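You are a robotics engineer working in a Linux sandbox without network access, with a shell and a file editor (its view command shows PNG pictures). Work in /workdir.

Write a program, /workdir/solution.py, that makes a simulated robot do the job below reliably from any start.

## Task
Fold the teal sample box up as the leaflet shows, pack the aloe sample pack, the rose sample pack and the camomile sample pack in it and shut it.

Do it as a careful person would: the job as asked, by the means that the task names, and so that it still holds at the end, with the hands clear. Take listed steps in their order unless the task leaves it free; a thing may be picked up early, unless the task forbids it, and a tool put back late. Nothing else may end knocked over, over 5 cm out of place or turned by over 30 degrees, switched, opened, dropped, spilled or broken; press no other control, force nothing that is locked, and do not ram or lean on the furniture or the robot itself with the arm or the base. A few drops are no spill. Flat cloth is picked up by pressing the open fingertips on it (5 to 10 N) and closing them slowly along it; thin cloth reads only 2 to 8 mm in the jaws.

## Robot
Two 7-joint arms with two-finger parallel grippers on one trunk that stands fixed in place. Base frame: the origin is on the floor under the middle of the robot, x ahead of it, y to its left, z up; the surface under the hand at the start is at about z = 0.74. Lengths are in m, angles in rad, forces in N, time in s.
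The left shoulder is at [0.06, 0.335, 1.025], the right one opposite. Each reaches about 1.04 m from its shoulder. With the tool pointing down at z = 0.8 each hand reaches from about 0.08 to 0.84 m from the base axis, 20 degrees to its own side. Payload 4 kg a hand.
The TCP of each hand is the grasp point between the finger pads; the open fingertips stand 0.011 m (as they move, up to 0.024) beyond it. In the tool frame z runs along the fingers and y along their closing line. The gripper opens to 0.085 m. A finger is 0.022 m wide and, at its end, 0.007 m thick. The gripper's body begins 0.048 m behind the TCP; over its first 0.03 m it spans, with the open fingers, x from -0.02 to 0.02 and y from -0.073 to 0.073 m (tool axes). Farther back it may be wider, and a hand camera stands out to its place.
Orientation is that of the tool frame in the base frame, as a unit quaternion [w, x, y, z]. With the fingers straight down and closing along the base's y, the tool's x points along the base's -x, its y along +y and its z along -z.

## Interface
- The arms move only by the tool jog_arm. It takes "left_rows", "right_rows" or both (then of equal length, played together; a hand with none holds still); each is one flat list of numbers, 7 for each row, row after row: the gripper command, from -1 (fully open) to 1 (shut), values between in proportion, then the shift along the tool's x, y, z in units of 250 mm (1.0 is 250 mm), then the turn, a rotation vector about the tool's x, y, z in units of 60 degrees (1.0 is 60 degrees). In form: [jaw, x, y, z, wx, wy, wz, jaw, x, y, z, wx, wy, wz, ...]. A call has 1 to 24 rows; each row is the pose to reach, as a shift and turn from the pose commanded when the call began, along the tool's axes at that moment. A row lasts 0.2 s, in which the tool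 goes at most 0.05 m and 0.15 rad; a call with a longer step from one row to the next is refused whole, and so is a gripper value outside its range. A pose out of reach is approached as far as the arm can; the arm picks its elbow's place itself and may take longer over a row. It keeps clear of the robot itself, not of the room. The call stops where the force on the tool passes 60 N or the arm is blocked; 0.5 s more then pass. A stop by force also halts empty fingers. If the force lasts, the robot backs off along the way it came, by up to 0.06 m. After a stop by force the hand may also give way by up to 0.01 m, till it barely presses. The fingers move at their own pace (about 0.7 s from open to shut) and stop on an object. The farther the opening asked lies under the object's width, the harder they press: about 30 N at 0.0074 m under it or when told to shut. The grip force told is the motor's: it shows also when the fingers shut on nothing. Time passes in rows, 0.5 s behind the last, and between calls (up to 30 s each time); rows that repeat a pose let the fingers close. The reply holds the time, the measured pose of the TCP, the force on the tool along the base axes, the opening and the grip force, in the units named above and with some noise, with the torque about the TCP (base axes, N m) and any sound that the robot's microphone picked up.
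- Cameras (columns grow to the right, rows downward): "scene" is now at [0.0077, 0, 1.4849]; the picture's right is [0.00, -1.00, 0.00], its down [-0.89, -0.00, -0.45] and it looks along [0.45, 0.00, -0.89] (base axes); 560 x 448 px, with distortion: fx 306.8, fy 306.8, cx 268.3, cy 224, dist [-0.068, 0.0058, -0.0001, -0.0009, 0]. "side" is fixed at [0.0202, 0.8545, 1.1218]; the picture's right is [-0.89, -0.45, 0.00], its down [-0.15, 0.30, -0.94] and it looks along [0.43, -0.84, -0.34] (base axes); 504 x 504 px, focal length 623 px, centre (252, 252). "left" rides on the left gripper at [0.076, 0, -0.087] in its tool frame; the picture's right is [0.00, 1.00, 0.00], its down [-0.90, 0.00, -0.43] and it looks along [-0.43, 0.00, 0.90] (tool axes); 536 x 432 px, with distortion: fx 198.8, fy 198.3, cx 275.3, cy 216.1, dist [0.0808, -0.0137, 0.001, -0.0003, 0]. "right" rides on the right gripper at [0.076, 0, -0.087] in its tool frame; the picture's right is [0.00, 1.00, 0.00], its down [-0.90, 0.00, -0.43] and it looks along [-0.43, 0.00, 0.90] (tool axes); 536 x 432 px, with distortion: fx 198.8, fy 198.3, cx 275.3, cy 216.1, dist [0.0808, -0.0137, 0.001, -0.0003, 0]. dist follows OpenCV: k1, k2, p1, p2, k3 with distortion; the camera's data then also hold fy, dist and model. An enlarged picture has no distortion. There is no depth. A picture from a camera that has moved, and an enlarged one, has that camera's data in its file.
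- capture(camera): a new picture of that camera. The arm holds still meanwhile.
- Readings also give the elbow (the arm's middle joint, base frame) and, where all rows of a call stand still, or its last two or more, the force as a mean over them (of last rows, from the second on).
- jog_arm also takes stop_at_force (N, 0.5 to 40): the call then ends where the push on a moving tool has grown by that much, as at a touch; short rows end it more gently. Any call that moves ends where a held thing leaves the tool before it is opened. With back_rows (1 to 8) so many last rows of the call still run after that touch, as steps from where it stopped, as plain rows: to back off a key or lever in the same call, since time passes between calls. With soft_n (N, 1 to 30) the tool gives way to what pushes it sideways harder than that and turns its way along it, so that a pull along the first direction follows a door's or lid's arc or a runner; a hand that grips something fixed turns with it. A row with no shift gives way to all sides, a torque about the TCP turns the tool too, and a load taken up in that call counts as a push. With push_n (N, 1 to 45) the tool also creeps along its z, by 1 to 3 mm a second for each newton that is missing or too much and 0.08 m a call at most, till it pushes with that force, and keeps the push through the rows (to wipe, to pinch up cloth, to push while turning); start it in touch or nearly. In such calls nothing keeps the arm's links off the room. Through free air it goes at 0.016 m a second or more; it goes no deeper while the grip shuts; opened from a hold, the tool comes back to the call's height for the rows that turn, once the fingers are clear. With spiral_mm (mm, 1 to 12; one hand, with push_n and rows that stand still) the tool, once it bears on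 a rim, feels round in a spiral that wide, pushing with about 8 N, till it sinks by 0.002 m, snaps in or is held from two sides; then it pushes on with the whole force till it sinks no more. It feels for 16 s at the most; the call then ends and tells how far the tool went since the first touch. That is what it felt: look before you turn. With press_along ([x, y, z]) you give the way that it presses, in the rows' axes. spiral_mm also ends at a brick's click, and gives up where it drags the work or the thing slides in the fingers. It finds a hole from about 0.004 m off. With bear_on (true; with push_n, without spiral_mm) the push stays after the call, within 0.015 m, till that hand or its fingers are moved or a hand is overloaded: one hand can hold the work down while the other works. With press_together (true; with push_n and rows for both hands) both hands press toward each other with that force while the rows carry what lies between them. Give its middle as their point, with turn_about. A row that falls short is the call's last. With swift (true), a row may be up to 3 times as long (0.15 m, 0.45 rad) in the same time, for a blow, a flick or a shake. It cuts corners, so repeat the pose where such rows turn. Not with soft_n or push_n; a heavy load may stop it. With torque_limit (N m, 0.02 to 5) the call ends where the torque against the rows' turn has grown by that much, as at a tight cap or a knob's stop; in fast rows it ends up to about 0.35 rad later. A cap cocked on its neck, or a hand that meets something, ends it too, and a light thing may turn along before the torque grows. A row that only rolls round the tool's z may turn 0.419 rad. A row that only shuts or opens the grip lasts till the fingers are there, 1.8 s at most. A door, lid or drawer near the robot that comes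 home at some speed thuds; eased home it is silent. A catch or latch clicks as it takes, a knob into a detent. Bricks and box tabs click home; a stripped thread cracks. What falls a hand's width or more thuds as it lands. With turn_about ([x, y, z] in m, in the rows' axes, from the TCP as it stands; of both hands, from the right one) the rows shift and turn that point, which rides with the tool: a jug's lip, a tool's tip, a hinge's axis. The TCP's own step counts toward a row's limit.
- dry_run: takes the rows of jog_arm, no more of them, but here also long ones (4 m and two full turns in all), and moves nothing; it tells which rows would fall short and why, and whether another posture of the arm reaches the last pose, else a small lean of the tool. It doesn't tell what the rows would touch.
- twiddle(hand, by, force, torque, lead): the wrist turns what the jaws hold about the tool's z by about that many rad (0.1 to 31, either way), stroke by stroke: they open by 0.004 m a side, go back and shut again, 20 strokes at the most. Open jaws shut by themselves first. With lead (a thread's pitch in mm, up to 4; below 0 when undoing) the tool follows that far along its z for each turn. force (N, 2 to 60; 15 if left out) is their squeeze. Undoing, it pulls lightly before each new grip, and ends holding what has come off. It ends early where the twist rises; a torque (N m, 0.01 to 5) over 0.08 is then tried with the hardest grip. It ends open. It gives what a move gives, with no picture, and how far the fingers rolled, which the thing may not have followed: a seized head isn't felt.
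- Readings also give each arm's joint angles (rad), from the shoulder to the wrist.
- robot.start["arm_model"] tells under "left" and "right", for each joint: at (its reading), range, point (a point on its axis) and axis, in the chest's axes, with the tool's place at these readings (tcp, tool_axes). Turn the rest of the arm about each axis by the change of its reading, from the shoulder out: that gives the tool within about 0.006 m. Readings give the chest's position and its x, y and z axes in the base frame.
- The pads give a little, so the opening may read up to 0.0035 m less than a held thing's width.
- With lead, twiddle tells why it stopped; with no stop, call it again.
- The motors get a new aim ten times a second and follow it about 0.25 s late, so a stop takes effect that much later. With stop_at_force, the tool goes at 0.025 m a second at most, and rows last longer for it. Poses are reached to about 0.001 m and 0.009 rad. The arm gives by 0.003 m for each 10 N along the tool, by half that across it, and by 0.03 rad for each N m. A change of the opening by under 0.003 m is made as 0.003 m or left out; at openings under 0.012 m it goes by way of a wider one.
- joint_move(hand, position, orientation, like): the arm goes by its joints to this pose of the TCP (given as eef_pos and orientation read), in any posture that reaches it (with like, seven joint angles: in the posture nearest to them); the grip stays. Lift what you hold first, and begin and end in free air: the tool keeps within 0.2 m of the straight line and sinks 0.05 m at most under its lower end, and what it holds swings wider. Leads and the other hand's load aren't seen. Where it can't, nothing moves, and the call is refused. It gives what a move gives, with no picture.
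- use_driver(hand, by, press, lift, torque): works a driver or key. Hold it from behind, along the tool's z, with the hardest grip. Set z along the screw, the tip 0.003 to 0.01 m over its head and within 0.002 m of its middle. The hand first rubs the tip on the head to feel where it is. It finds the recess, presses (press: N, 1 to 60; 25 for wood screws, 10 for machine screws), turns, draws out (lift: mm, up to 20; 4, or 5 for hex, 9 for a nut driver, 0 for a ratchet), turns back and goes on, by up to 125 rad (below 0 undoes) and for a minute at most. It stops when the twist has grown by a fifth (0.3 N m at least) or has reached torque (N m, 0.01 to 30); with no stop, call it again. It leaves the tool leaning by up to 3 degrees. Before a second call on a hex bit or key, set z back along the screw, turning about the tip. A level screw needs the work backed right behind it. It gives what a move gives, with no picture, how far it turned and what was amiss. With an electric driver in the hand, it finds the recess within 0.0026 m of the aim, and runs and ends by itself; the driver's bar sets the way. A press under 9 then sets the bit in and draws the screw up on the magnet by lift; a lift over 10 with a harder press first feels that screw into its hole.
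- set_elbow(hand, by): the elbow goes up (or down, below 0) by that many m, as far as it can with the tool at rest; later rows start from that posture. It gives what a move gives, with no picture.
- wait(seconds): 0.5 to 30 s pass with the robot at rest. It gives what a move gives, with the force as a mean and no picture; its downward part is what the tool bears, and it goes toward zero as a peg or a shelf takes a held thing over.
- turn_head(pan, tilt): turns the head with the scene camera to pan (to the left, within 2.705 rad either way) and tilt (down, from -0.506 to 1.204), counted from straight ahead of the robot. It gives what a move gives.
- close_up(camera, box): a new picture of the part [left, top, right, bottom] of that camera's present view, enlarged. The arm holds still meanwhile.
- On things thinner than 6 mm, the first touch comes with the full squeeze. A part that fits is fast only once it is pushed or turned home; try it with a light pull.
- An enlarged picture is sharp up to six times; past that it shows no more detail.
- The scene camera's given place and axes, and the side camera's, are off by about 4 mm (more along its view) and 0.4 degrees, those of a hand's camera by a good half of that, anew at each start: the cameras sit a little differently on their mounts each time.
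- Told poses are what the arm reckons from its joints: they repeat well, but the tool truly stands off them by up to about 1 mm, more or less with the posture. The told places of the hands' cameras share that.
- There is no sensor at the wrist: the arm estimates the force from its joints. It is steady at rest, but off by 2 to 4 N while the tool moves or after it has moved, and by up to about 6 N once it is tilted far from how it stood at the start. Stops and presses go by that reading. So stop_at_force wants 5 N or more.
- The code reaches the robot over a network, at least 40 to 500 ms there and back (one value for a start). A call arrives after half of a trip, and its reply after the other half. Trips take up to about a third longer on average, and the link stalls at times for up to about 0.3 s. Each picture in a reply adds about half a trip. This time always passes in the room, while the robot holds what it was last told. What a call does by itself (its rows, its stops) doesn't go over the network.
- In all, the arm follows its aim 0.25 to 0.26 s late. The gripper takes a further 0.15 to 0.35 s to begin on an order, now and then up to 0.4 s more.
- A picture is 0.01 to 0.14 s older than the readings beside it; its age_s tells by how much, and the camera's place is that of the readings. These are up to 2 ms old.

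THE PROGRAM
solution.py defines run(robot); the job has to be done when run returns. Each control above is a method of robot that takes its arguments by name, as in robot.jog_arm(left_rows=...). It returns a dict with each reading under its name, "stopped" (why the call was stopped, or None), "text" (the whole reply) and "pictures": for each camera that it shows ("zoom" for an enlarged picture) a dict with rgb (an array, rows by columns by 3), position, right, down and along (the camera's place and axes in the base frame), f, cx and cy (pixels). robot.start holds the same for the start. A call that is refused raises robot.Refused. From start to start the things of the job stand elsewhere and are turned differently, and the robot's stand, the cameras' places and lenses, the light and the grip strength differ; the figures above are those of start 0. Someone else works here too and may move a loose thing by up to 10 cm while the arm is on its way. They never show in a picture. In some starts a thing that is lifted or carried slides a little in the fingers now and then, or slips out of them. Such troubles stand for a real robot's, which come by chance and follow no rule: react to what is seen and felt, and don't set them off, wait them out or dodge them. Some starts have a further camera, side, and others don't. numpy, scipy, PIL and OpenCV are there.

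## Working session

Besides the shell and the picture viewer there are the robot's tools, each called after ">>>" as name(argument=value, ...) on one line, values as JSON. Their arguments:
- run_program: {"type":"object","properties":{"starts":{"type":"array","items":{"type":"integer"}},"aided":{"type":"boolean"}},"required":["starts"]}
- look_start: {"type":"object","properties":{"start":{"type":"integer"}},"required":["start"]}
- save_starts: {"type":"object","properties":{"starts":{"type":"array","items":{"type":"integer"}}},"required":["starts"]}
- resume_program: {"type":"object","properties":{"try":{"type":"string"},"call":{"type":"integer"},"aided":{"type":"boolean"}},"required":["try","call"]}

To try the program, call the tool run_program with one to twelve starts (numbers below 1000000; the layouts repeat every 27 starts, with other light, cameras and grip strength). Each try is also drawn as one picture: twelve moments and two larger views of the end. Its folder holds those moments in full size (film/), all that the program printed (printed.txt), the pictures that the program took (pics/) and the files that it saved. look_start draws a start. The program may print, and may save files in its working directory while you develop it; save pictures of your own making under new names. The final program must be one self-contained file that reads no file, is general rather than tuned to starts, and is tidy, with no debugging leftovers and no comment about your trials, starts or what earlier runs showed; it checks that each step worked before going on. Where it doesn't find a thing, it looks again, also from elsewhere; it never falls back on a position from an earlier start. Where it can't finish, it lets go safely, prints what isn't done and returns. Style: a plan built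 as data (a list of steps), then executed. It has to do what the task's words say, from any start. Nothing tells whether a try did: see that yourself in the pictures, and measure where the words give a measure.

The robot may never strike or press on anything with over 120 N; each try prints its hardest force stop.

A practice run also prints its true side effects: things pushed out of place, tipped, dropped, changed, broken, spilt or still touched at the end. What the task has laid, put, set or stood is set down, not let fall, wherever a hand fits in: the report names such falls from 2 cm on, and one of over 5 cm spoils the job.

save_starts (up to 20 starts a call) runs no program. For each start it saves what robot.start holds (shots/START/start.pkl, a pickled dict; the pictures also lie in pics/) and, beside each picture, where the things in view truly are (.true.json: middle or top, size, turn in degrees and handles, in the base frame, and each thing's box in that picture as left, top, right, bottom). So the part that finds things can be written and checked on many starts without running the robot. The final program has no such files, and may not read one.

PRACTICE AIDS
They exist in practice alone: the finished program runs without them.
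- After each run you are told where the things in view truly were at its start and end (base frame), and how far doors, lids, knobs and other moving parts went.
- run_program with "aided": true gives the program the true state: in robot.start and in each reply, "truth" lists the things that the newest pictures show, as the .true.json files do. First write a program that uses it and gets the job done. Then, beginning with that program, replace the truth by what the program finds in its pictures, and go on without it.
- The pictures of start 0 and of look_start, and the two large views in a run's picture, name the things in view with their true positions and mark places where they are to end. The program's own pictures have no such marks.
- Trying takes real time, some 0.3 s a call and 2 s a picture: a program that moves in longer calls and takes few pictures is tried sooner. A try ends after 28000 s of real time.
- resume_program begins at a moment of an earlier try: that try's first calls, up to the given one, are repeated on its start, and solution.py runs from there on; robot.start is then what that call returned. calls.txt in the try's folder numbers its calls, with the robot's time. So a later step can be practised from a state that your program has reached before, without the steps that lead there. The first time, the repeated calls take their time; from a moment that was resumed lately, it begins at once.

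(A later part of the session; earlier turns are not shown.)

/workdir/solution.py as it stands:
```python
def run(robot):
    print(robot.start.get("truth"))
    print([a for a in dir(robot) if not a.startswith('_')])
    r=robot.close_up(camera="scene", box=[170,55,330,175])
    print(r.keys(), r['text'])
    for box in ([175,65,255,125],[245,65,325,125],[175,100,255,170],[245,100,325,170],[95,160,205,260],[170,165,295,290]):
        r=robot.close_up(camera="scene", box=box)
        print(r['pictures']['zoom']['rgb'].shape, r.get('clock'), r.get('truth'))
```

>>> run_program(starts=[7], aided=true)

```text
start 7: the program ran to its end; ended at 1 s after 7 calls; force stops 0; side effects: none; picture: runs/003_start7/film.png
truly, at the start (base frame, m): teal sample box middle [0.548, 0.175, 0.741], turned -19.0 degrees; aloe sample pack middle [0.432, -0.12, 0.752], turned -70.0 degrees; teal sample box inside top [0.549, 0.177, 0.743], turned -19.0 degrees; rose sample pack middle [0.546, -0.116, 0.752], turned -95.0 degrees; camomile sample pack middle [0.65, -0.177, 0.752], turned -107.0 degrees; teal sample box left back ear middle [0.464, 0.321, 0.741], turned to 0.0 degrees (shut 90.0, open 0.0); teal sample box left side middle [0.429, 0.216, 0.741], turned to 0.0 degrees (shut 90.0, open 0.0); teal sample box inner wall middle [0.495, 0.018, 0.741], turned to -0.0 degrees (shut 90.0, open 0.0); teal sample box back wall middle [0.584, 0.281, 0.741], turned to -0.0 degrees (shut 90.0, open 0.0); teal sample box wall top middle [0.504, 0.044, 0.741], turned to -0.0 degrees (shut 90.0, open 0.0); teal sample box left lid wing middle [0.509, 0.421, 0.741], turned to 0.0 degrees (shut 90.0, open 0.0); teal sample box right front ear middle [0.632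, 0.029, 0.741], turned to -0.0 degrees (shut 90.0, open 0.0); teal sample box front wall middle [0.513, 0.07, 0.741], turned to -0.0 degrees (shut 90.0, open 0.0); teal sample box left front ear middle [0.393, 0.109, 0.741], turned to -0.0 degrees (shut 90.0, open 0.0); teal sample box lid middle [0.618, 0.381, 0.741], turned to 0.0 degrees (shut 90.0, open 0.0); teal sample box right back ear middle [0.703, 0.24, 0.741], turned to 0.0 degrees (shut 90.0, open 0.0)
truly, at the end (base frame, m): teal sample box middle [0.548, 0.175, 0.741], turned -19.0 degrees; aloe sample pack middle [0.432, -0.12, 0.752], turned -70.0 degrees; teal sample box inside top [0.549, 0.177, 0.743], turned -19.0 degrees; rose sample pack middle [0.546, -0.116, 0.752], turned -95.0 degrees; camomile sample pack middle [0.65, -0.177, 0.752], turned -107.0 degrees; teal sample box left back ear middle [0.464, 0.321, 0.741], turned to 0.0 degrees (shut 90.0, open 0.0); teal sample box left side middle [0.429, 0.216, 0.741], turned to 0.0 degrees (shut 90.0, open 0.0); teal sample box inner wall middle [0.495, 0.018, 0.741], turned to -0.0 degrees (shut 90.0, open 0.0); teal sample box back wall middle [0.584, 0.281, 0.741], turned to -0.0 degrees (shut 90.0, open 0.0); teal sample box wall top middle [0.504, 0.044, 0.741], turned to -0.0 degrees (shut 90.0, open 0.0); teal sample box left lid wing middle [0.509, 0.421, 0.741], turned to 0.0 degrees (shut 90.0, open 0.0); teal sample box right front ear middle [0.632, 0.029, 0.741], turned to -0.0 degrees (shut 90.0, open 0.0); teal sample box front wall middle [0.513, 0.07, 0.741], turned to -0.0 degrees (shut 90.0, open 0.0); teal sample box left front ear middle [0.393, 0.109, 0.741], turned to -0.0 degrees (shut 90.0, open 0.0); teal sample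 box lid middle [0.618, 0.381, 0.741], turned to 0.0 degrees (shut 90.0, open 0.0); teal sample box right back ear middle [0.703, 0.24, 0.741], turned to 0.0 degrees (shut 90.0, open 0.0)
truly, parts that move: teal sample box left back ear turns from 90 (shut) to 0 (open) degrees: 0 at the start, 0 to 0 on the way, 0 at the end; teal sample box left side turns from 90 (shut) to 0 (open) degrees: 0 at the start, 0 to 0 on the way, 0 at the end; teal sample box inner wall turns from 90 (shut) to 0 (open) degrees: -0 at the start, -0 to -0 on the way, -0 at the end; teal sample box back wall turns from 90 (shut) to 0 (open) degrees: -0 at the start, -0 to -0 on the way, -0 at the end; teal sample box wall top turns from 90 (shut) to 0 (open) degrees: -0 at the start, -0 to -0 on the way, -0 at the end; teal sample box left lid wing turns from 90 (shut) to 0 (open) degrees: 0 at the start, 0 to 0 on the way, 0 at the end; teal sample box right front ear turns from 90 (shut) to 0 (open) degrees: -0 at the start, -0 to -0 on the way, -0 at the end; teal sample box front wall turns from 90 (shut) to 0 (open) degrees: -0 at the start, -0 to -0 on the way, -0 at the end
.0, 'tilt': 90, 'foot_top_z': [0.74, 0.764]}, {'name': 'camomile sample pack', 'centre': [0.65, -0.177, 0.752], 'size': [0.1, 0.024, 0.052], 'yaw': -107.0, 'tilt': 90, 'foot_top_z': [0.74, 0.764]}, {'name': 'teal sample box left back ear', 'centre': [0.464, 0.321, 0.741], 'handles': [[0.48, 0.337, 0.741]], 'moves': 'turns', 'axis': [0.95, -0.32, 0.0], 'pivot': [0.455, 0.295, 0.741], 'now': 0.0, 'shut_open': [90.0, 0.0]}, {'name': 'teal sample box left side', 'centre': [0.429, 0.216, 0.741], 'moves': 'turns', 'axis': [0.32, 0.95, 0.0], 'pivot': [0.452, 0.208, 0.741], 'now': 0.0, 'shut_open': [90.0, 0.0]}, {'name':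 'teal sample box inner wall', 'centre': [0.495, 0.018, 0.741], 'handles': [[0.49, 0.002, 0.741]], 'moves': 'turns', 'axis': [-0.95, 0.32, 0.0], 'pivot': [0.503, 0.041, 0.741], 'now': -0.0, 'shut_open': [90.0, 0.0]}, {'name': 'teal sample box back wall', 'centre': [0.584, 0.281, 0.741], 'moves': 'turns', 'axis': [0.95, -0.32, 0.0], 'pivot': [0.576, 0.258, 0.741], 'now': -0.0, 'shut_open': [90.0, 0.0]}, {'name': 'teal sample box wall top', 'centre': [0.504, 0.044, 0.741], 'moves': 'turns', 'axis': [-0.95, 0.32, 0.0], 'pivot': [0.505, 0.047, 0.741], 'now': -0.0, 'shut_open': [90.0, 0.0]}, {'name': 'teal sample box left lid wing', 'centre': [0.509, 0.421, 0.741], 'handles': [[0.499, 0.437, 0.741]], 'moves': 'turns', 'axis': [0.32, 0.95, 0.0], 'pivot': [0.526, 0.412, 0.741], 'now': 0.0, 'shut_open': [90.0, 0.0]}, {'name': 'teal sample box right front ear', 'centre': [0.632, 0.029, 0.741], 'handles': [[0.62, 0.008, 0.741]], 'moves': 'turns', 'axis': [-0.95, 0.32, 0.0], 'pivot': [0.642, 0.056, 0.741], 'now': -0.0, 'shut_open': [90.0, 0.0]}, {'name': 'teal sample box front wall', 'centre': [0.513, 0.07, 0.741], 'moves': 'turns', 'axis': [-0.95, 0.32, 0.0], 'pivot': [0.521, 0.093, 0.741], 'now': -0.0, 'shut_open': [90.0, 0.0]}, {'name': 'teal sample box left front ear', 'centre': [0.393, 0.109, 0.741], 'handles': [[0.395, 0.085, 0.741]], 'moves': 'turns', 'axis': [-0.95, 0.32, 0.0], 'pivot': [0.402, 0.137, 0.741], 'now': -0.0, 'shut_open': [90.0, 0.0]}, {'name': 'teal sample box lid', 'centre': [0.618, 0.381, 0.741], 'moves': 'turns', 'axis': [0.95, -0.32, 0.0], 'pivot': [0.592, 0.304, 0.741], 'now': 0.0, 'shut_open': [90.0, 0.0]}, {'name': 'teal sample box right back ear', 'centre': [0.703, 0.24, 0.741], 'handles': [[0.706, 0.261, 0.741]], 'moves': 'turns', 'axis': [0.95, -0.32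, 0.0], 'pivot': [0.695, 0.214, 0.741], 'now': 0.0, 'shut_open': [90.0, 0.0]}]
```

```bash
cd /workdir; ls runs/003_start7 runs/003_start7/pics; cat runs/003_start7/calls.txt; cut -c1-400 runs/003_start7/printed.txt | head -20
```

```text
runs/003_start7:
calls.txt
film
film.png
pics
printed.txt
solution.py

runs/003_start7/pics:
000_left.json
000_left.png
000_right.json
000_right.png
000_scene.json
000_scene.png
000_side.json
000_side.png
001_zoom.json
001_zoom.png
002_zoom.json
002_zoom.png
003_zoom.json
003_zoom.png
004_zoom.json
004_zoom.png
005_zoom.json
005_zoom.png
006_zoom.json
006_zoom.png
007_zoom.json
007_zoom.png
1 0.1 s close_up
2 0.2 s close_up
3 0.4 s close_up
4 0.5 s close_up
5 0.6 s close_up
6 0.8 s close_up
7 0.9 s close_up
[{'name': 'teal sample box', 'centre': [0.548, 0.175, 0.741], 'size': [0.203, 0.173, 0.003], 'yaw': -19.0, 'tilt': 0, 'foot_top_z': [0.74, 0.743]}, {'name': 'aloe sample pack', 'centre': [0.432, -0.12, 0.752], 'size': [0.1, 0.024, 0.052], 'yaw': -70.0, 'tilt': 90, 'foot_top_z': [0.74, 0.764]}, {'name': 'teal sample box inside', 'top': [0.549, 0.177, 0.743], 'size': [0.176, 0.136], 'yaw': -19.0}, {
['Refused', 'start']
dict_keys(['stopped', 'text', '3.42 times; it has an f, cx and cy of its own', 'truth', 'pictures']) 3.42 times; it has an f, cx and cy of its own
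(445, 560, 3) None [{'name': 'teal sample box', 'centre': [0.548, 0.175, 0.741], 'size': [0.203, 0.173, 0.003], 'yaw': -19.0, 'tilt': 0, 'foot_top_z': [0.74, 0.743]}, {'name': 'aloe sample pack', 'centre': [0.432, -0.12, 0.752], 'size': [0.1, 0.024, 0.052], 'yaw': -70.0, 'tilt': 90, 'foot_top_z': [0.74, 0.764]}, {'name': 'teal sample box inside', 'top': [0.549, 0.177, 0.743], 'size': [0.176, 0.136
(445, 560, 3) None [{'name': 'teal sample box', 'centre': [0.548, 0.175, 0.741], 'size': [0.203, 0.173, 0.003], 'yaw': -19.0, 'tilt': 0, 'foot_top_z': [0.74, 0.743]}, {'name': 'aloe sample pack', 'centre': [0.432, -0.12, 0.752], 'size': [0.1, 0.024, 0.052], 'yaw': -70.0, 'tilt': 90, 'foot_top_z': [0.74, 0.764]}, {'name': 'teal sample box inside', 'top': [0.549, 0.177, 0.743], 'size': [0.176, 0.136
(445, 560, 3) None [{'name': 'teal sample box', 'centre': [0.548, 0.175, 0.741], 'size': [0.203, 0.173, 0.003], 'yaw': -19.0, 'tilt': 0, 'foot_top_z': [0.74, 0.743]}, {'name': 'aloe sample pack', 'centre': [0.432, -0.12, 0.752], 'size': [0.1, 0.024, 0.052], 'yaw': -70.0, 'tilt': 90, 'foot_top_z': [0.74, 0.764]}, {'name': 'teal sample box inside', 'top': [0.549, 0.177, 0.743], 'size': [0.176, 0.136
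(445, 560, 3) None [{'name': 'teal sample box', 'centre': [0.548, 0.175, 0.741], 'size': [0.203, 0.173, 0.003], 'yaw': -19.0, 'tilt': 0, 'foot_top_z': [0.74, 0.743]}, {'name': 'aloe sample pack', 'centre': [0.432, -0.12, 0.752], 'size': [0.1, 0.024, 0.052], 'yaw': -70.0, 'tilt': 90, 'foot_top_z': [0.74, 0.764]}, {'name': 'teal sample box inside', 'top': [0.549, 0.177, 0.743], 'size': [0.176, 0.136
(445, 560, 3) None [{'name': 'teal sample box', 'centre': [0.548, 0.175, 0.741], 'size': [0.203, 0.173, 0.003], 'yaw': -19.0, 'tilt': 0, 'foot_top_z': [0.74, 0.743]}, {'name': 'aloe sample pack', 'centre': [0.432, -0.12, 0.752], 'size': [0.1, 0.024, 0.052], 'yaw': -70.0, 'tilt': 90, 'foot_top_z': [0.74, 0.764]}, {'name': 'teal sample box inside', 'top': [0.549, 0.177, 0.743], 'size': [0.176, 0.136
(445, 560, 3) None [{'name': 'teal sample box', 'centre': [0.548, 0.175, 0.741], 'size': [0.203, 0.173, 0.003], 'yaw': -19.0, 'tilt': 0, 'foot_top_z': [0.74, 0.743]}, {'name': 'aloe sample pack', 'centre': [0.432, -0.12, 0.752], 'size': [0.1, 0.024, 0.052], 'yaw': -70.0, 'tilt': 90, 'foot_top_z': [0.74, 0.764]}, {'name': 'teal sample box inside', 'top': [0.549, 0.177, 0.743], 'size': [0.176, 0.136
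```

```bash
cd /workdir; mkdir -p dev; cat > dev/mont.py <<'E'
import sys
from PIL import Image, ImageDraw
# usage: mont.py out cols scale files...
out,cols,scale=sys.argv[1],int(sys.argv[2]),float(sys.argv[3])
fs=sys.argv[4:]
ims=[Image.open(f).convert('RGB') for f in fs]
ims=[i.resize((int(i.width*scale),int(i.height*scale)),Image.LANCZOS) for i in ims]
w=max(i.width for i in ims);h=max(i.height for i in ims)
M=Image.new('RGB',(w*cols,h*((len(ims)+cols-1)//cols)))
for k,i in enumerate(ims):
    ImageDraw.Draw(i).text((2,2),fs[k].split('/')[-1],fill=(255,255,0))
    M.paste(i,(w*(k%cols),h*(k//cols)))
M.save(out)
E
python3 dev/mont.py pics/m.png 2 1.4 runs/003_start7/pics/00[2-5]_zoom.png; python3 dev/mont.py pics/m2.png 2 1.2 runs/003_start7/pics/00[67]_zoom.png
```

```text
(no output)
```

View /workdir/pics/m.png

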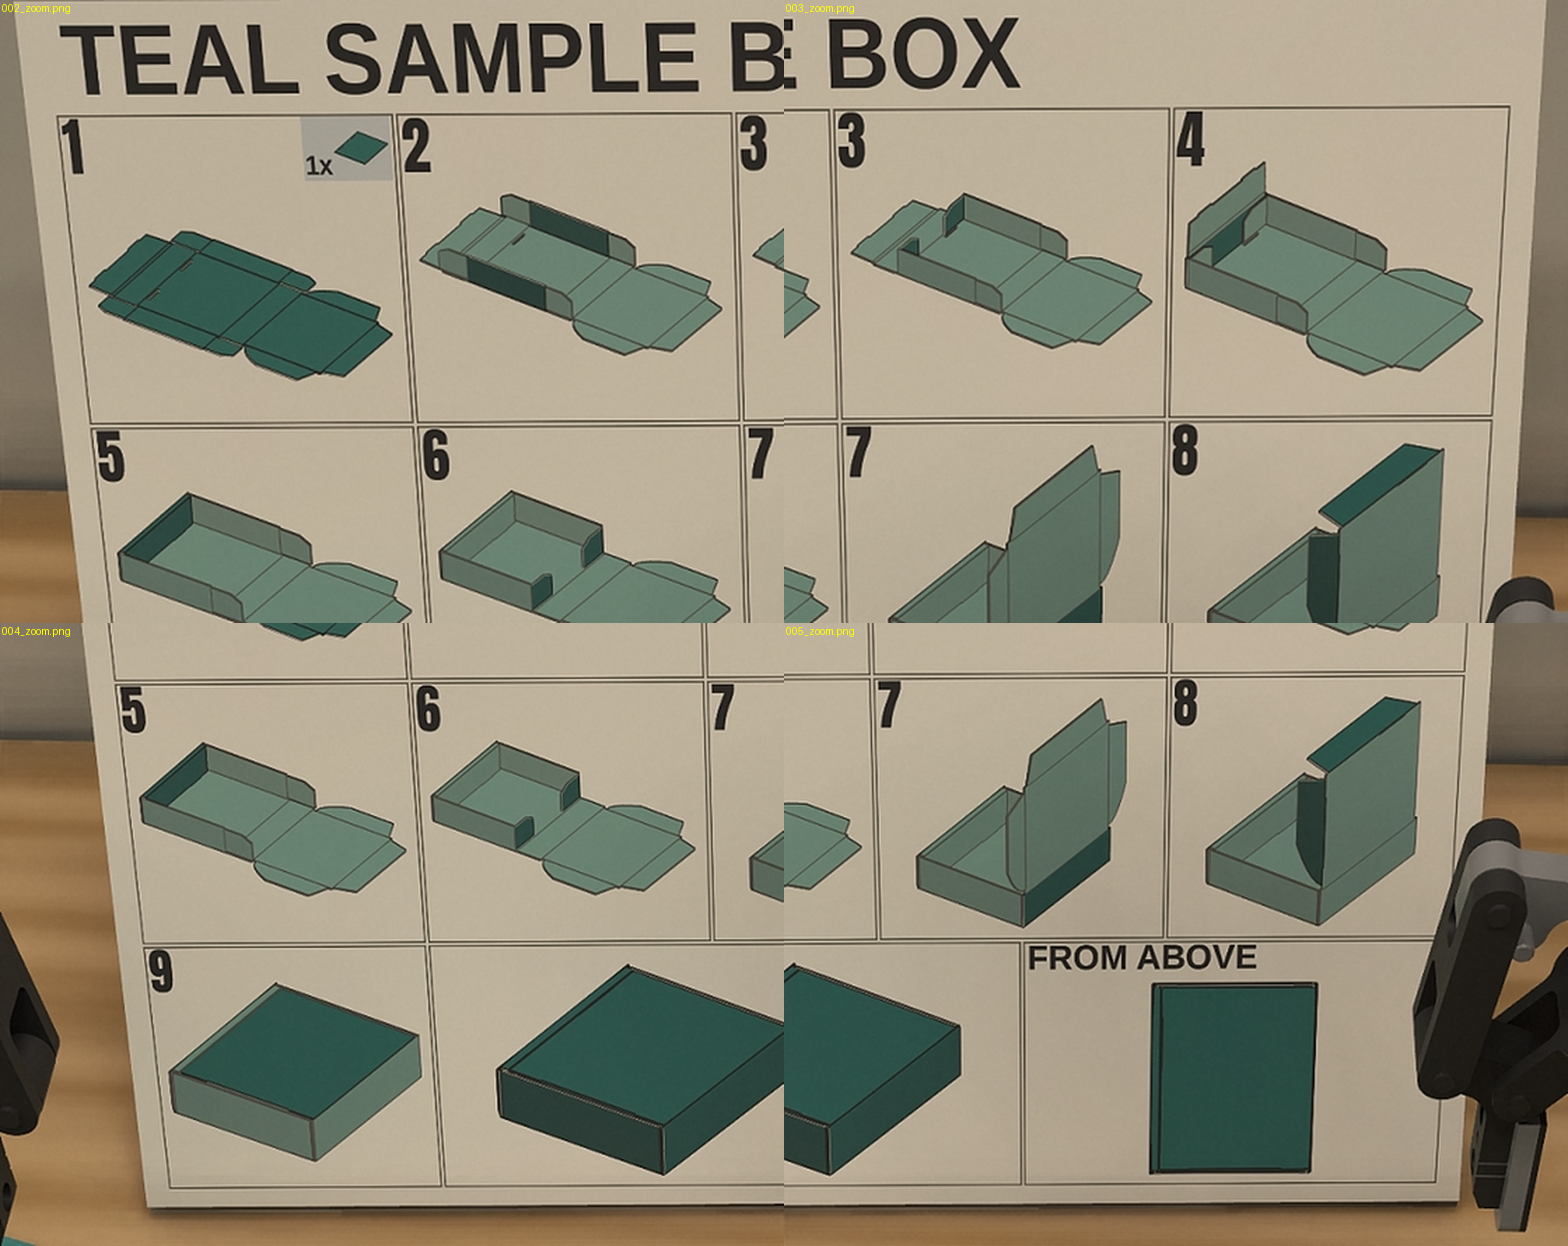

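View /workdir/pics/m2.png

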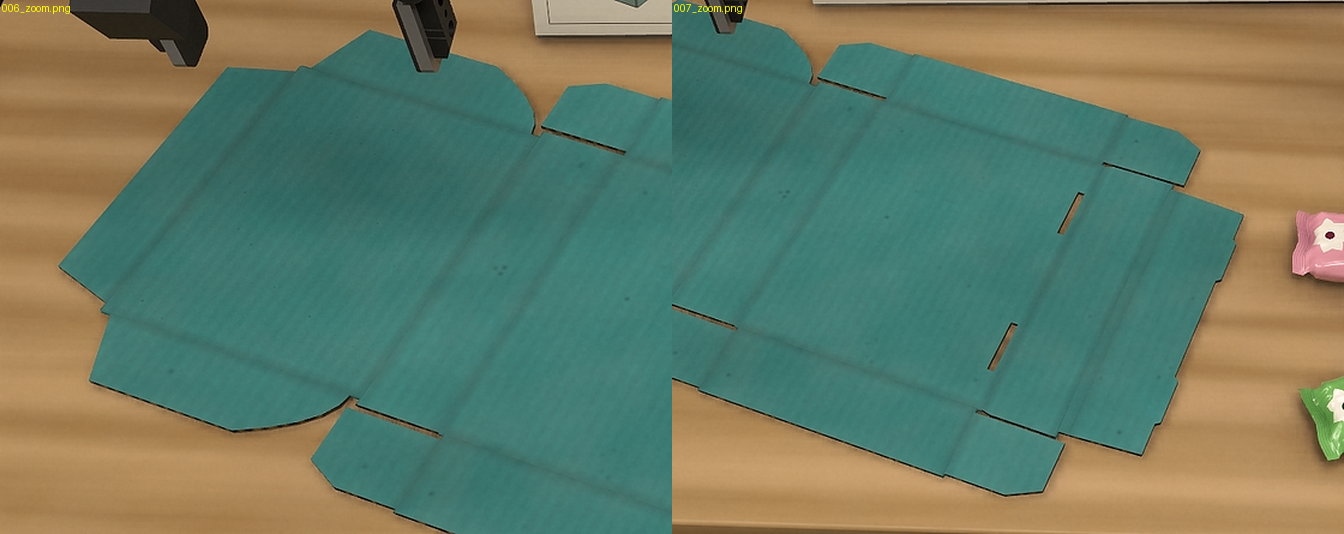

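```bash
cd /workdir; cat > dev/geo0.py <<'E'
import json,glob,numpy as np,pickle,collections
np.set_printoptions(precision=1,suppress=True,linewidth=200)
D=collections.defaultdict(list)
for s in range(27):
    T={}
    for f in glob.glob(f'shots/{s}/pics/*.true.json'):
        for t in json.load(open(f))['things']: T[t['name']]=t
    b=T['teal sample box']; c=np.array(b['centre'][:2])
    # refine yaw using centres on the middle line
    P=np.array([T[n]['centre'][:2] for n in T if n.startswith('teal') and 'left' not in n and 'right' not in n and 'centre' in T[n]]+[T[n]['pivot'][:2] for n in T if n.startswith('teal') and 'left' not in n and 'right' not in n and 'pivot' in T[n]])
    u,sv,vt=np.linalg.svd(P-P.mean(0)); ey=vt[0]*np.sign(vt[0][1]); ex=np.array([ey[1],-ey[0]])
    R=np.array([ex,ey])
    for n,t in T.items():
        if n.startswith('teal'):
            for k in('centre','pivot','top'):
                if k in t: D[n,k].append(R@(np.array(t[k][:2])-c)*1000)
            for h in t.get('handles',[]): D[n,'handle'].append(R@(np.array(h[:2])-c)*1000)
    d=pickle.load(open(f'shots/{s}/start.pkl','rb'))
    print(s,b['centre'][:2],b['yaw'],[ (R@(np.array(T[n]['centre'][:2])-c)*1000).round().astype(int).tolist() for n in T if 'pack' in n or 'leaflet' in n], d['head pan, tilt'], d['chest position'], [n for n in T if 'teal' not in n and 'sample' not in n])
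for k,v in sorted(D.items()): print(k,len(v),np.mean(v,0),np.std(v,0))
E
python3 dev/geo0.py
```

```text
0 [0.426, 0.095] 8.0 [[-165, -238], [-68, -332], [40, -327], [270, -119]] [0.0, 1.1] [-0.0001, 0.0001, 1.0248] []
1 [0.421, 0.144] -1.0 [[-9, -307], [94, -280], [213, -142]] [-0.133, 1.047] [0.0002, 0.0001, 1.025] []
2 [0.5, 0.101] 12.0 [[-150, -269], [-46, -285], [98, -267]] [-0.119, 0.983] [0.0001, 0.0, 1.0248] []
3 [0.511, 0.306] 25.0 [[-324, -313], [-233, -318], [-49, -310]] [0.215, 1.037] [-0.0001, -0.0002, 1.0248] []
4 [0.403, 0.235] -26.0 [[103, -344], [208, -291], [312, -215], [401, 69]] [0.354, 1.127] [0.0001, 0.0, 1.0248] []
5 [0.346, 0.22] 3.0 [[-96, -292], [20, -279], [144, -380], [366, -71]] [0.051, 1.1] [0.0, -0.0001, 1.0249] []
6 [0.59, 0.086] -5.0 [[-119, -299], [-33, -261], [93, -282]] [0.255, 0.918] [-0.0001, 0.0001, 1.0249] []
7 [0.548, 0.175] -19.0 [[-15, -317], [91, -276], [209, -301]] [0.038, 0.963] [-0.0001, 0.0001, 1.0248] []
8 [0.421, 0.189] 23.0 [[-299, -273], [-116, -262], [-43, -338], [280, -156]] [0.157, 1.201] [0.0001, 0.0001, 1.0247] []
9 [0.415, 0.18] -8.0 [[-89, -384], [17, -296], [206, -207], [339, 28]] [-0.169, 1.112] [0.0001, -0.0002, 1.0247] []
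10 [0.459, 0.157] 8.0 [[-150, -215], [-36, -278], [55, -277], [283, -62]] [-0.194, 0.887] [-0.0, 0.0001, 1.0247] []
11 [0.485, 0.107] -5.0 [[-56, -349], [41, -287], [130, -344], [322, 85]] [-0.148, 1.042] [0.0001, -0.0001, 1.0247] []
12 [0.451, 0.033] -2.0 [[-75, -265], [6, -238], [106, -289]] [-0.141, 1.012] [-0.0, -0.0002, 1.0247] []
13 [0.396, 0.202] -13.0 [[28, -317], [127, -281], [217, -321], [356, 101]] [0.213, 1.082] [-0.0, 0.0001, 1.0248] []
14 [0.54, 0.194] -27.0 [[-41, -298], [80, -297], [194, -265]] [0.248, 1.002] [-0.0, -0.0, 1.0249] []
15 [0.495, 0.142] 18.0 [[-174, -270], [-74, -236], [1, -302]] [0.089, 0.995] [-0.0, 0.0, 1.0248] []
16 [0.408, 0.081] 2.0 [[-88, -322], [19, -272], [165, -248]] [-0.175, 1.038] [-0.0, -0.0003, 1.0248] []
17 [0.357, 0.067] -1.0 [[-81, -290], [30, -286], [172, -291], [366, 29]] [-0.058, 1.084] [0.0, 0.0, 1.0247] []
18 [0.467, 0.195] -10.0 [[-44, -376], [31, -313], [154, -333]] [0.134, 1.049] [0.0002, -0.0, 1.0246] []
19 [0.468, 0.191] -15.0 [[-17, -278], [107, -327], [224, -170], [277, 223]] [0.086, 0.997] [-0.0001, 0.0001, 1.0249] []
20 [0.571, 0.116] -23.0 [[53, -366], [109, -280], [240, -167]] [0.047, 0.941] [-0.0, 0.0, 1.0247] []
21 [0.565, 0.119] -8.0 [[-147, -345], [-65, -306], [104, -286]] [0.091, 1.031] [-0.0, -0.0, 1.0249] []
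22 [0.45, 0.156] -21.0 [[-43, -267], [102, -304], [241, -139]] [-0.086, 1.077] [0.0, -0.0, 1.0247] []
23 [0.462, 0.136] -26.0 [[87, -346], [167, -259], [300, -123]] [0.208, 0.972] [0.0001, 0.0, 1.0248] []
24 [0.353, 0.048] -26.0 [[41, -292], [165, -224], [277, -159], [295, 229]] [-0.157, 1.098] [0.0001, -0.0001, 1.0248] []
25 [0.425, 0.104] 27.0 [[-268, -194], [-148, -244], [-69, -301], [282, -128]] [-0.161, 1.152] [0.0001, 0.0, 1.0248] []
26 [0.484, 0.105] 2.0 [[-82, -264], [1, -269], [141, -245]] [0.017, 0.995] [0.0001, -0.0, 1.0247] []
('teal sample box', 'centre') 27 [0. 0.] [0. 0.]
('teal sample box back wall', 'centre') 27 [  0.1 111.4] [0.4 0.5]
('teal sample box back wall', 'pivot') 27 [ 0.  86.8] [0.4 0.4]
('teal sample box front wall', 'centre') 23 [   0.1 -111.1] [0.4 0.2]
('teal sample box front wall', 'pivot') 23 [  0.  -86.4] [0.4 0.4]
('teal sample box inner wall', 'centre') 19 [   0.  -166.3] [0.4 0.4]
('teal sample box inner wall', 'handle') 19 [  -0.  -182.5] [0.4 0.4]
('teal sample box inner wall', 'pivot') 19 [   0.  -142.1] [0.3 0.3]
('teal sample box inside', 'top') 27 [-0.  2.] [0.4 0.3]
('teal sample box left back ear', 'centre') 22 [-126.1  110.8] [0.4 0.5]
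('teal sample box left back ear', 'handle') 22 [-116.2  131.9] [0.4 0.4]
('teal sample box left back ear', 'pivot') 22 [-126.8   83.3] [0.4 0.4]
('teal sample box left front ear', 'centre') 11 [-126.  -112.2] [0.4 0.5]
('teal sample box left front ear', 'handle') 11 [-116.2 -134.8] [0.3 0.3]
('teal sample box left front ear', 'pivot') 11 [-126.5  -83. ] [0.3 0.5]
('teal sample box left lid wing', 'centre') 15 [-116.1  220.5] [0.4 0.4]
('teal sample box left lid wing', 'handle') 15 [-130.1  231.8] [0.3 0.5]
('teal sample box left lid wing', 'pivot') 15 [-96.9 217.3] [0.3 0.4]
('teal sample box left side', 'centre') 24 [-126.2    0.2] [0.3 0.4]
('teal sample box left side', 'pivot') 24 [-101.7    0.1] [0.3 0.5]
('teal sample box lid', 'centre') 26 [  0.  217.4] [0.3 0.4]
('teal sample box lid', 'pivot') 26 [ -0.1 135.8] [0.4 0.4]
('teal sample box lid flap', 'centre') 6 [  0.  318.9] [0.4 0.3]
('teal sample box lid flap', 'handle') 6 [  0.  331.3] [0.3 0.4]
('teal sample box lid flap', 'pivot') 6 [ -0.  298.8] [0.3 0.5]
('teal sample box right back ear', 'centre') 26 [125.9 110.9] [0.4 0.3]
('teal sample box right back ear', 'handle') 26 [121.9 131.9] [0.4 0.3]
('teal sample box right back ear', 'pivot') 26 [126.8  83.4] [0.4 0.5]
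('teal sample box right front ear', 'centre') 17 [ 126.1 -112.3] [0.4 0.5]
('teal sample box right front ear', 'handle') 17 [ 121.9 -135.1] [0.4 0.3]
('teal sample box right front ear', 'pivot') 17 [126.8 -83.1] [0.4 0.5]
('teal sample box right lid wing', 'centre') 20 [116.1 220.7] [0.4 0.4]
('teal sample box right lid wing', 'handle') 20 [130.  231.9] [0.5 0.4]
('teal sample box right lid wing', 'pivot') 20 [ 97.  217.5] [0.3 0.4]
('teal sample box right side', 'centre') 26 [126.2   0.2] [0.3 0.4]
('teal sample box right side', 'pivot') 26 [101.5   0.2] [0.4 0.4]
('teal sample box wall top', 'centre') 23 [   0.  -139.1] [0.4 0.3]
('teal sample box wall top', 'pivot') 23 [   0.  -135.3] [0.3 0.4]
```

```bash
cd /workdir; ls . dev runs; cat runs/003_start7/pics/007_zoom.json; cat > dev/rect.py <<'E'
import json,numpy as np,cv2
c=np.array([0.548,0.175]);a=np.radians(-18.8)
R=np.array([[np.cos(a),-np.sin(a)],[np.sin(a),np.cos(a)]])
S=2.8
X,Y=np.meshgrid(np.arange(170,-170,-1/S),np.arange(360,-210,-1/S),indexing='ij')
P=np.dstack([X,Y])/1000@R.T+c
P=np.dstack([P,np.full(X.shape,0.7427)])
out=np.zeros(X.shape+(3,),np.uint8)
for n in ('006','007'):
    j=json.load(open(f'runs/003_start7/pics/{n}_zoom.json'));im=cv2.imread(f'runs/003_start7/pics/{n}_zoom.png')
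    d=P-j['position'];z=d@j['along']
    u=d@j['right']/z*j['f']+j['cx'];v=d@j['down']/z*j['f']+j['cy']
    w=cv2.remap(im,u.astype('f'),v.astype('f'),cv2.INTER_CUBIC)
    m=(u>1)&(v>1)&(u<im.shape[1]-2)&(v<im.shape[0]-2)
    out[m]=w[m]
for x in range(-150,151,50):
    for y in range(-200,351,50):
        p=(int((360-y)*S),int((170-x)*S));cv2.drawMarker(out,p,(0,0,255),cv2.MARKER_CROSS,7)
        if x==0 or y==0: cv2.putText(out,f'{x},{y}',p,0,0.4,(255,255,255))
cv2.imwrite('pics/rect.png',out)
E
python3 dev/rect.py
```

```text
.:
dev
pics
runs
shots
solution.py
start0

dev:
geo0.py
mont.py

runs:
003_start7
{"position": [0.0166, 0.0027, 1.4942], "right": [0.0376, -0.9993, 0.0], "down": [-0.8202, -0.0309, -0.5713], "along": [0.5709, 0.0215, -0.8207], "f": 1163.1, "cx": 407.6, "cy": 210.0, "age_s": 0.021}
```

View /workdir/pics/rect.png

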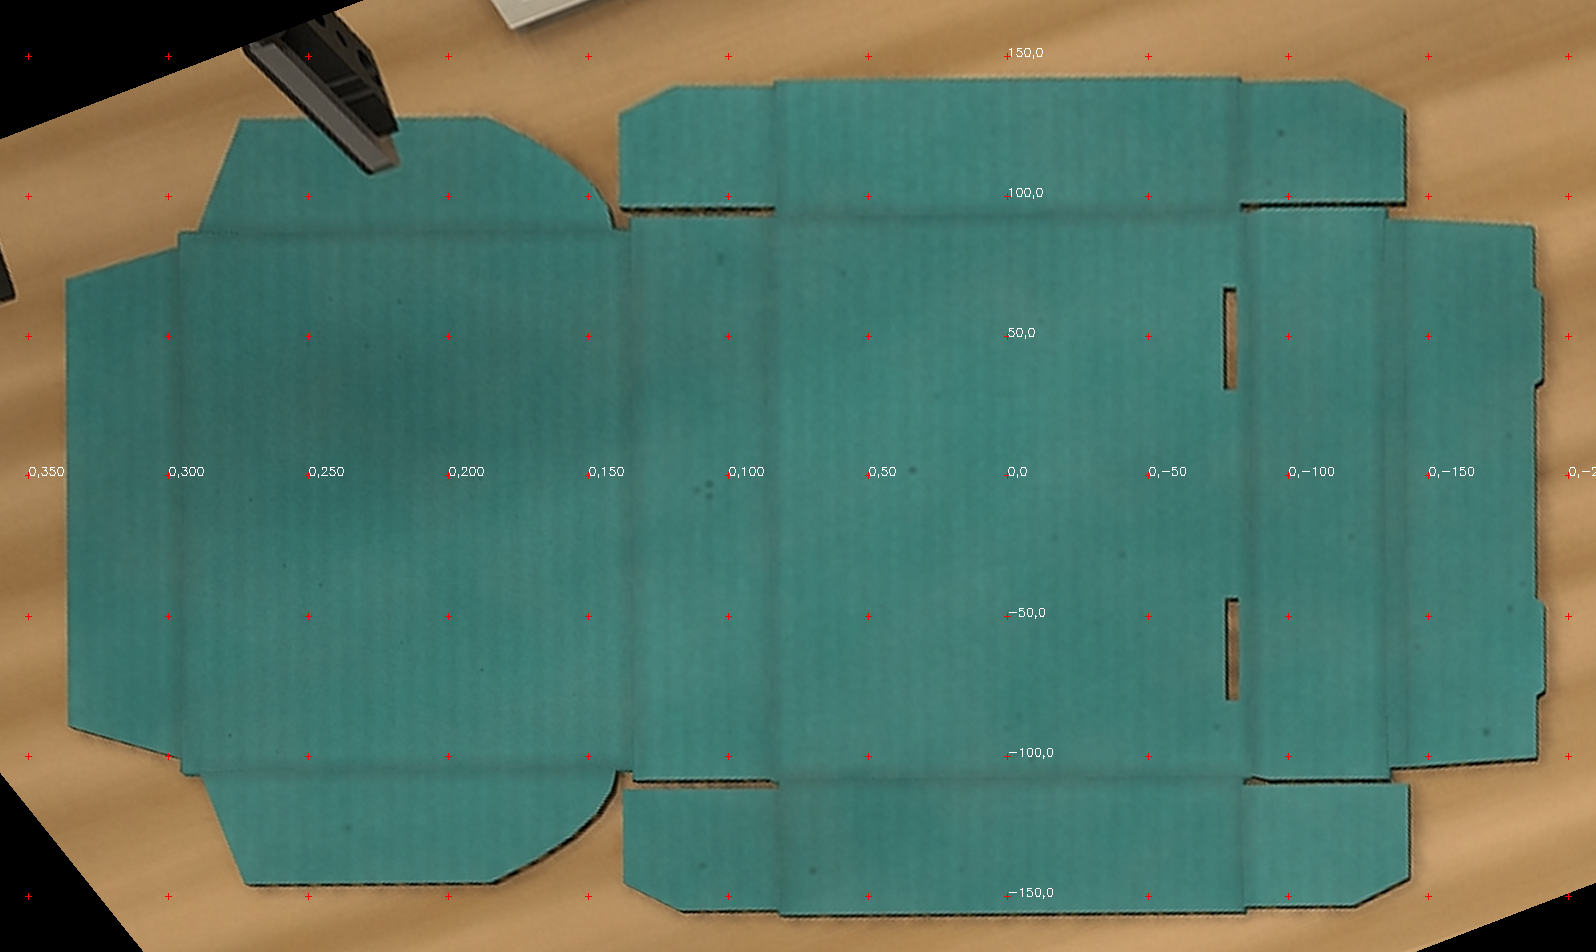

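```bash
cd /workdir
cat > dev/lib0.py <<'E'
import numpy as np
from scipy.spatial.transform import Rotation as Rot
np.set_printoptions(precision=1,suppress=True,linewidth=200)
HANDS=("left","right")
def rz(d): return Rot.from_euler('z',d,degrees=True).as_matrix()
def rx(d): return Rot.from_euler('x',d,degrees=True).as_matrix()
def ry(d): return Rot.from_euler('y',d,degrees=True).as_matrix()
def down(az): return rz(az)@np.diag([1.,-1,-1])
def jawcmd(mm): return float(np.clip(1-2*mm/85,-1,1))
class Rig:
    def __init__(s,robot):
        s.robot=robot; s.r=dict(robot.start); s.T={}; s.note(robot.start)
        s.cmd={h:s.meas(h) for h in HANDS}; s.gap={h:(85 if s.r[h+'_finger_gap']>0.08 else 0 if s.r[h+'_finger_gap']<0.004 else s.r[h+'_finger_gap']*1000) for h in HANDS}
        s.o=np.zeros(3); s.B=np.eye(3)
    def note(s,r):
        s.r.update(r)
        s.seen=[]
        for t in r.get('truth') or []:
            n=t['name'].replace('teal sample box','').strip() or 'box'; s.T[n]=t; s.seen.append(n)
        return r
    def frame(s):
        b=s.T['box']; s.o=np.array([b['centre'][0],b['centre'][1],0.74])*1000
        P=[(s.T[n][k][:2],q) for n,k,q in [('box','centre',(0,0)),('back wall','pivot',(0,86.6)),('front wall','pivot',(0,-86.5)),('left side','pivot',(-101.6,0)),('right side','pivot',(101.6,0))] if n in s.seen]
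        if 'lid' in s.seen and 'back wall' in s.seen and abs(s.T['back wall']['now'])<1: P.append((s.T['lid']['centre'][:2],(0,217.4)))
        A=np.array([p for p,q in P])*1000;Q=np.array([q for p,q in P],float)
        a=(A-A.mean(0))@[1,1j];q=(Q-Q.mean(0))@[1,1j]
        yaw=np.degrees(np.angle((a*q.conj()).sum())) if len(P)>2 else b['yaw']
        s.B=rz(yaw); s.o[:2]=A.mean(0)-s.B[:2,:2]@Q.mean(0); print('frame',s.o,round(yaw,2))
    def meas(s,h):
        w,x,y,z=s.r[h+'_orientation']
        return np.array(s.r[h+'_eef_pos'])*1000,Rot.from_quat([x,y,z,w]).as_matrix()
    def loc(s,h): return s.B.T@(s.meas(h)[0]-s.o)
    def force(s,h): return s.B.T@np.array(s.r[h+'_ft_force'])
    def show(s,tag=''):
        print(tag,'t',s.r['clock'],'|',' | '.join(f"{h[0]} {s.loc(h)} F{s.force(h)} g{s.r[h+'_finger_gap']*1000:.1f}" for h in HANDS),s.r.get('stopped') or '')
    def angles(s): print('   ',{n:round(s.T[n]['now']) for n in s.seen if 'now' in s.T[n] and abs(s.T[n]['now'])>0.4},[ (s.T['box']['centre'],s.T['box']['yaw'],s.T['box']['tilt'])] if 'box' in s.seen else '')
    def look(s,cam='scene'):
        s.note(s.robot.capture(camera=cam)); s.angles()
    def zoom(s,cam,p,half):
        c=s.cams[cam] if hasattr(s,'cams') and cam in s.cams else s.robot.start['pictures'][cam]
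        d=(s.o+s.B@np.array(p,float))/1000-c['position'];z=d@c['along']
        u=d@c['right']/z*c['f']+c['cx'];v=d@c['down']/z*c['f']+c['cy'];w=half/1000/z*c['f'];H,W=c['rgb'].shape[:2]
        s.note(s.robot.close_up(camera=cam,box=[int(max(0,u-w)),int(max(0,v-w*H/W)),int(min(W,u+w)),int(min(H,v+w*H/W))])); s.angles()
    def go(s,step=45,turn=0.14,tag=None,**kw):
        ways={h:kw.pop(h) for h in HANDS if h in kw}
        n=max(len(w) for w in ways.values()); tr={h:[] for h in ways}; cur={h:(*s.cmd[h],s.gap[h]) for h in ways}
        for i in range(n):
            nx={}
            for h,w in ways.items():
                p,R,g=w[min(i,len(w)-1)]; nx[h]=(s.o+s.B@np.array(p,float),s.B@R,g)
            rv={h:Rot.from_matrix(cur[h][1].T@nx[h][1]).as_rotvec() for h in ways}
            m=int(np.ceil(max([1e-6]+[max(np.linalg.norm(nx[h][0]-cur[h][0])/step,np.linalg.norm(rv[h])/turn) for h in ways])))
            for h in ways:
                for k in range(1,m+1):
                    tr[h].append((cur[h][0]+(nx[h][0]-cur[h][0])*k/m,cur[h][1]@Rot.from_rotvec(rv[h]*k/m).as_matrix(),nx[h][2]))
            cur=nx
        N=len(next(iter(tr.values())))
        for a in range(0,N,20):
            args={}
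            for h in ways:
                p0,R0=s.cmd[h];rows=[]
                for p,R,g in tr[h][a:a+20]:
                    rows+=[jawcmd(g),*(R0.T@(p-p0)/250),*(Rot.from_matrix(R0.T@R).as_rotvec()/np.radians(60))]
                args[h+'_rows']=[float(x) for x in rows]; s.cmd[h]=(p,R); s.gap[h]=g
            r=s.note(s.robot.jog_arm(**args,**kw))
            ex=[l for l in r['text'].split('\n') if not l.startswith(('clock','left_','right_','chest','head'))]
            if ex: print('   >>',ex)
            if r['stopped']:
                for h in ways: s.cmd[h]=s.meas(h)
                break
        if tag is not None or r['stopped']: s.show(tag)
        return r
    def jmove(s,h,p,R,like=None):
        x,y,z,w=Rot.from_matrix(s.B@R).as_quat()
        kw={} if like is None else {'like':[float(v) for v in like]}
        r=s.note(s.robot.joint_move(hand=h,position=((s.o+s.B@np.array(p,float))/1000).tolist(),orientation=[w,x,y,z],**kw))
        s.cmd[h]=s.meas(h); return r
E
cat > dev/e1.py <<'E'
def run(robot):
    g=Rig(robot); g.frame()
    RL=down(-180);RR=down(-90)
    r=g.go(left=[((60,120,200),RL,0)],right=[((-165,-100,200),RR,0)],tag='over')
    print(r['text'],r['pictures'].keys())
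    g.go(left=[((40,40,35),RL,0)],right=[((-165,-30,35),RR,0)],tag='low')
    for z in (29,27,25,23,21): g.go(left=[((40,40,z),RL,0)]*2,right=[((-165,-30,z),RR,0)]*2,tag=z)
    g.zoom('side',(-165,-30,60),100)
    g.zoom('side',(40,40,60),100)
    g.go(right=[((-165,-30,24.5),RR,0)]*2,tag='up')
    for x in (-160,-159,-158,-157,-156): g.go(right=[((x,-30,24.5),RR,0)]*2,tag=x)
    for a in (5,10,20,35,50):
        t=np.radians(a)
        g.go(right=[((-156+49*(1-np.cos(t)),-30,24.5+47*np.sin(t)),RR,0)],step=4,tag=f'a{a}'); g.zoom('side',(-130,-30,30),90)
    g.go(right=[((-109,-30,60),RR,0)],step=4,tag='90'); g.zoom('side',(-130,-30,30),90)
    g.go(right=[((-170,-30,60),RR,0)],step=10,tag='rel'); g.zoom('side',(-130,-30,30),90)
    robot.wait(seconds=10); g.look()
E
cat dev/lib0.py dev/e1.py > solution.py
```

```text
(no output)
```

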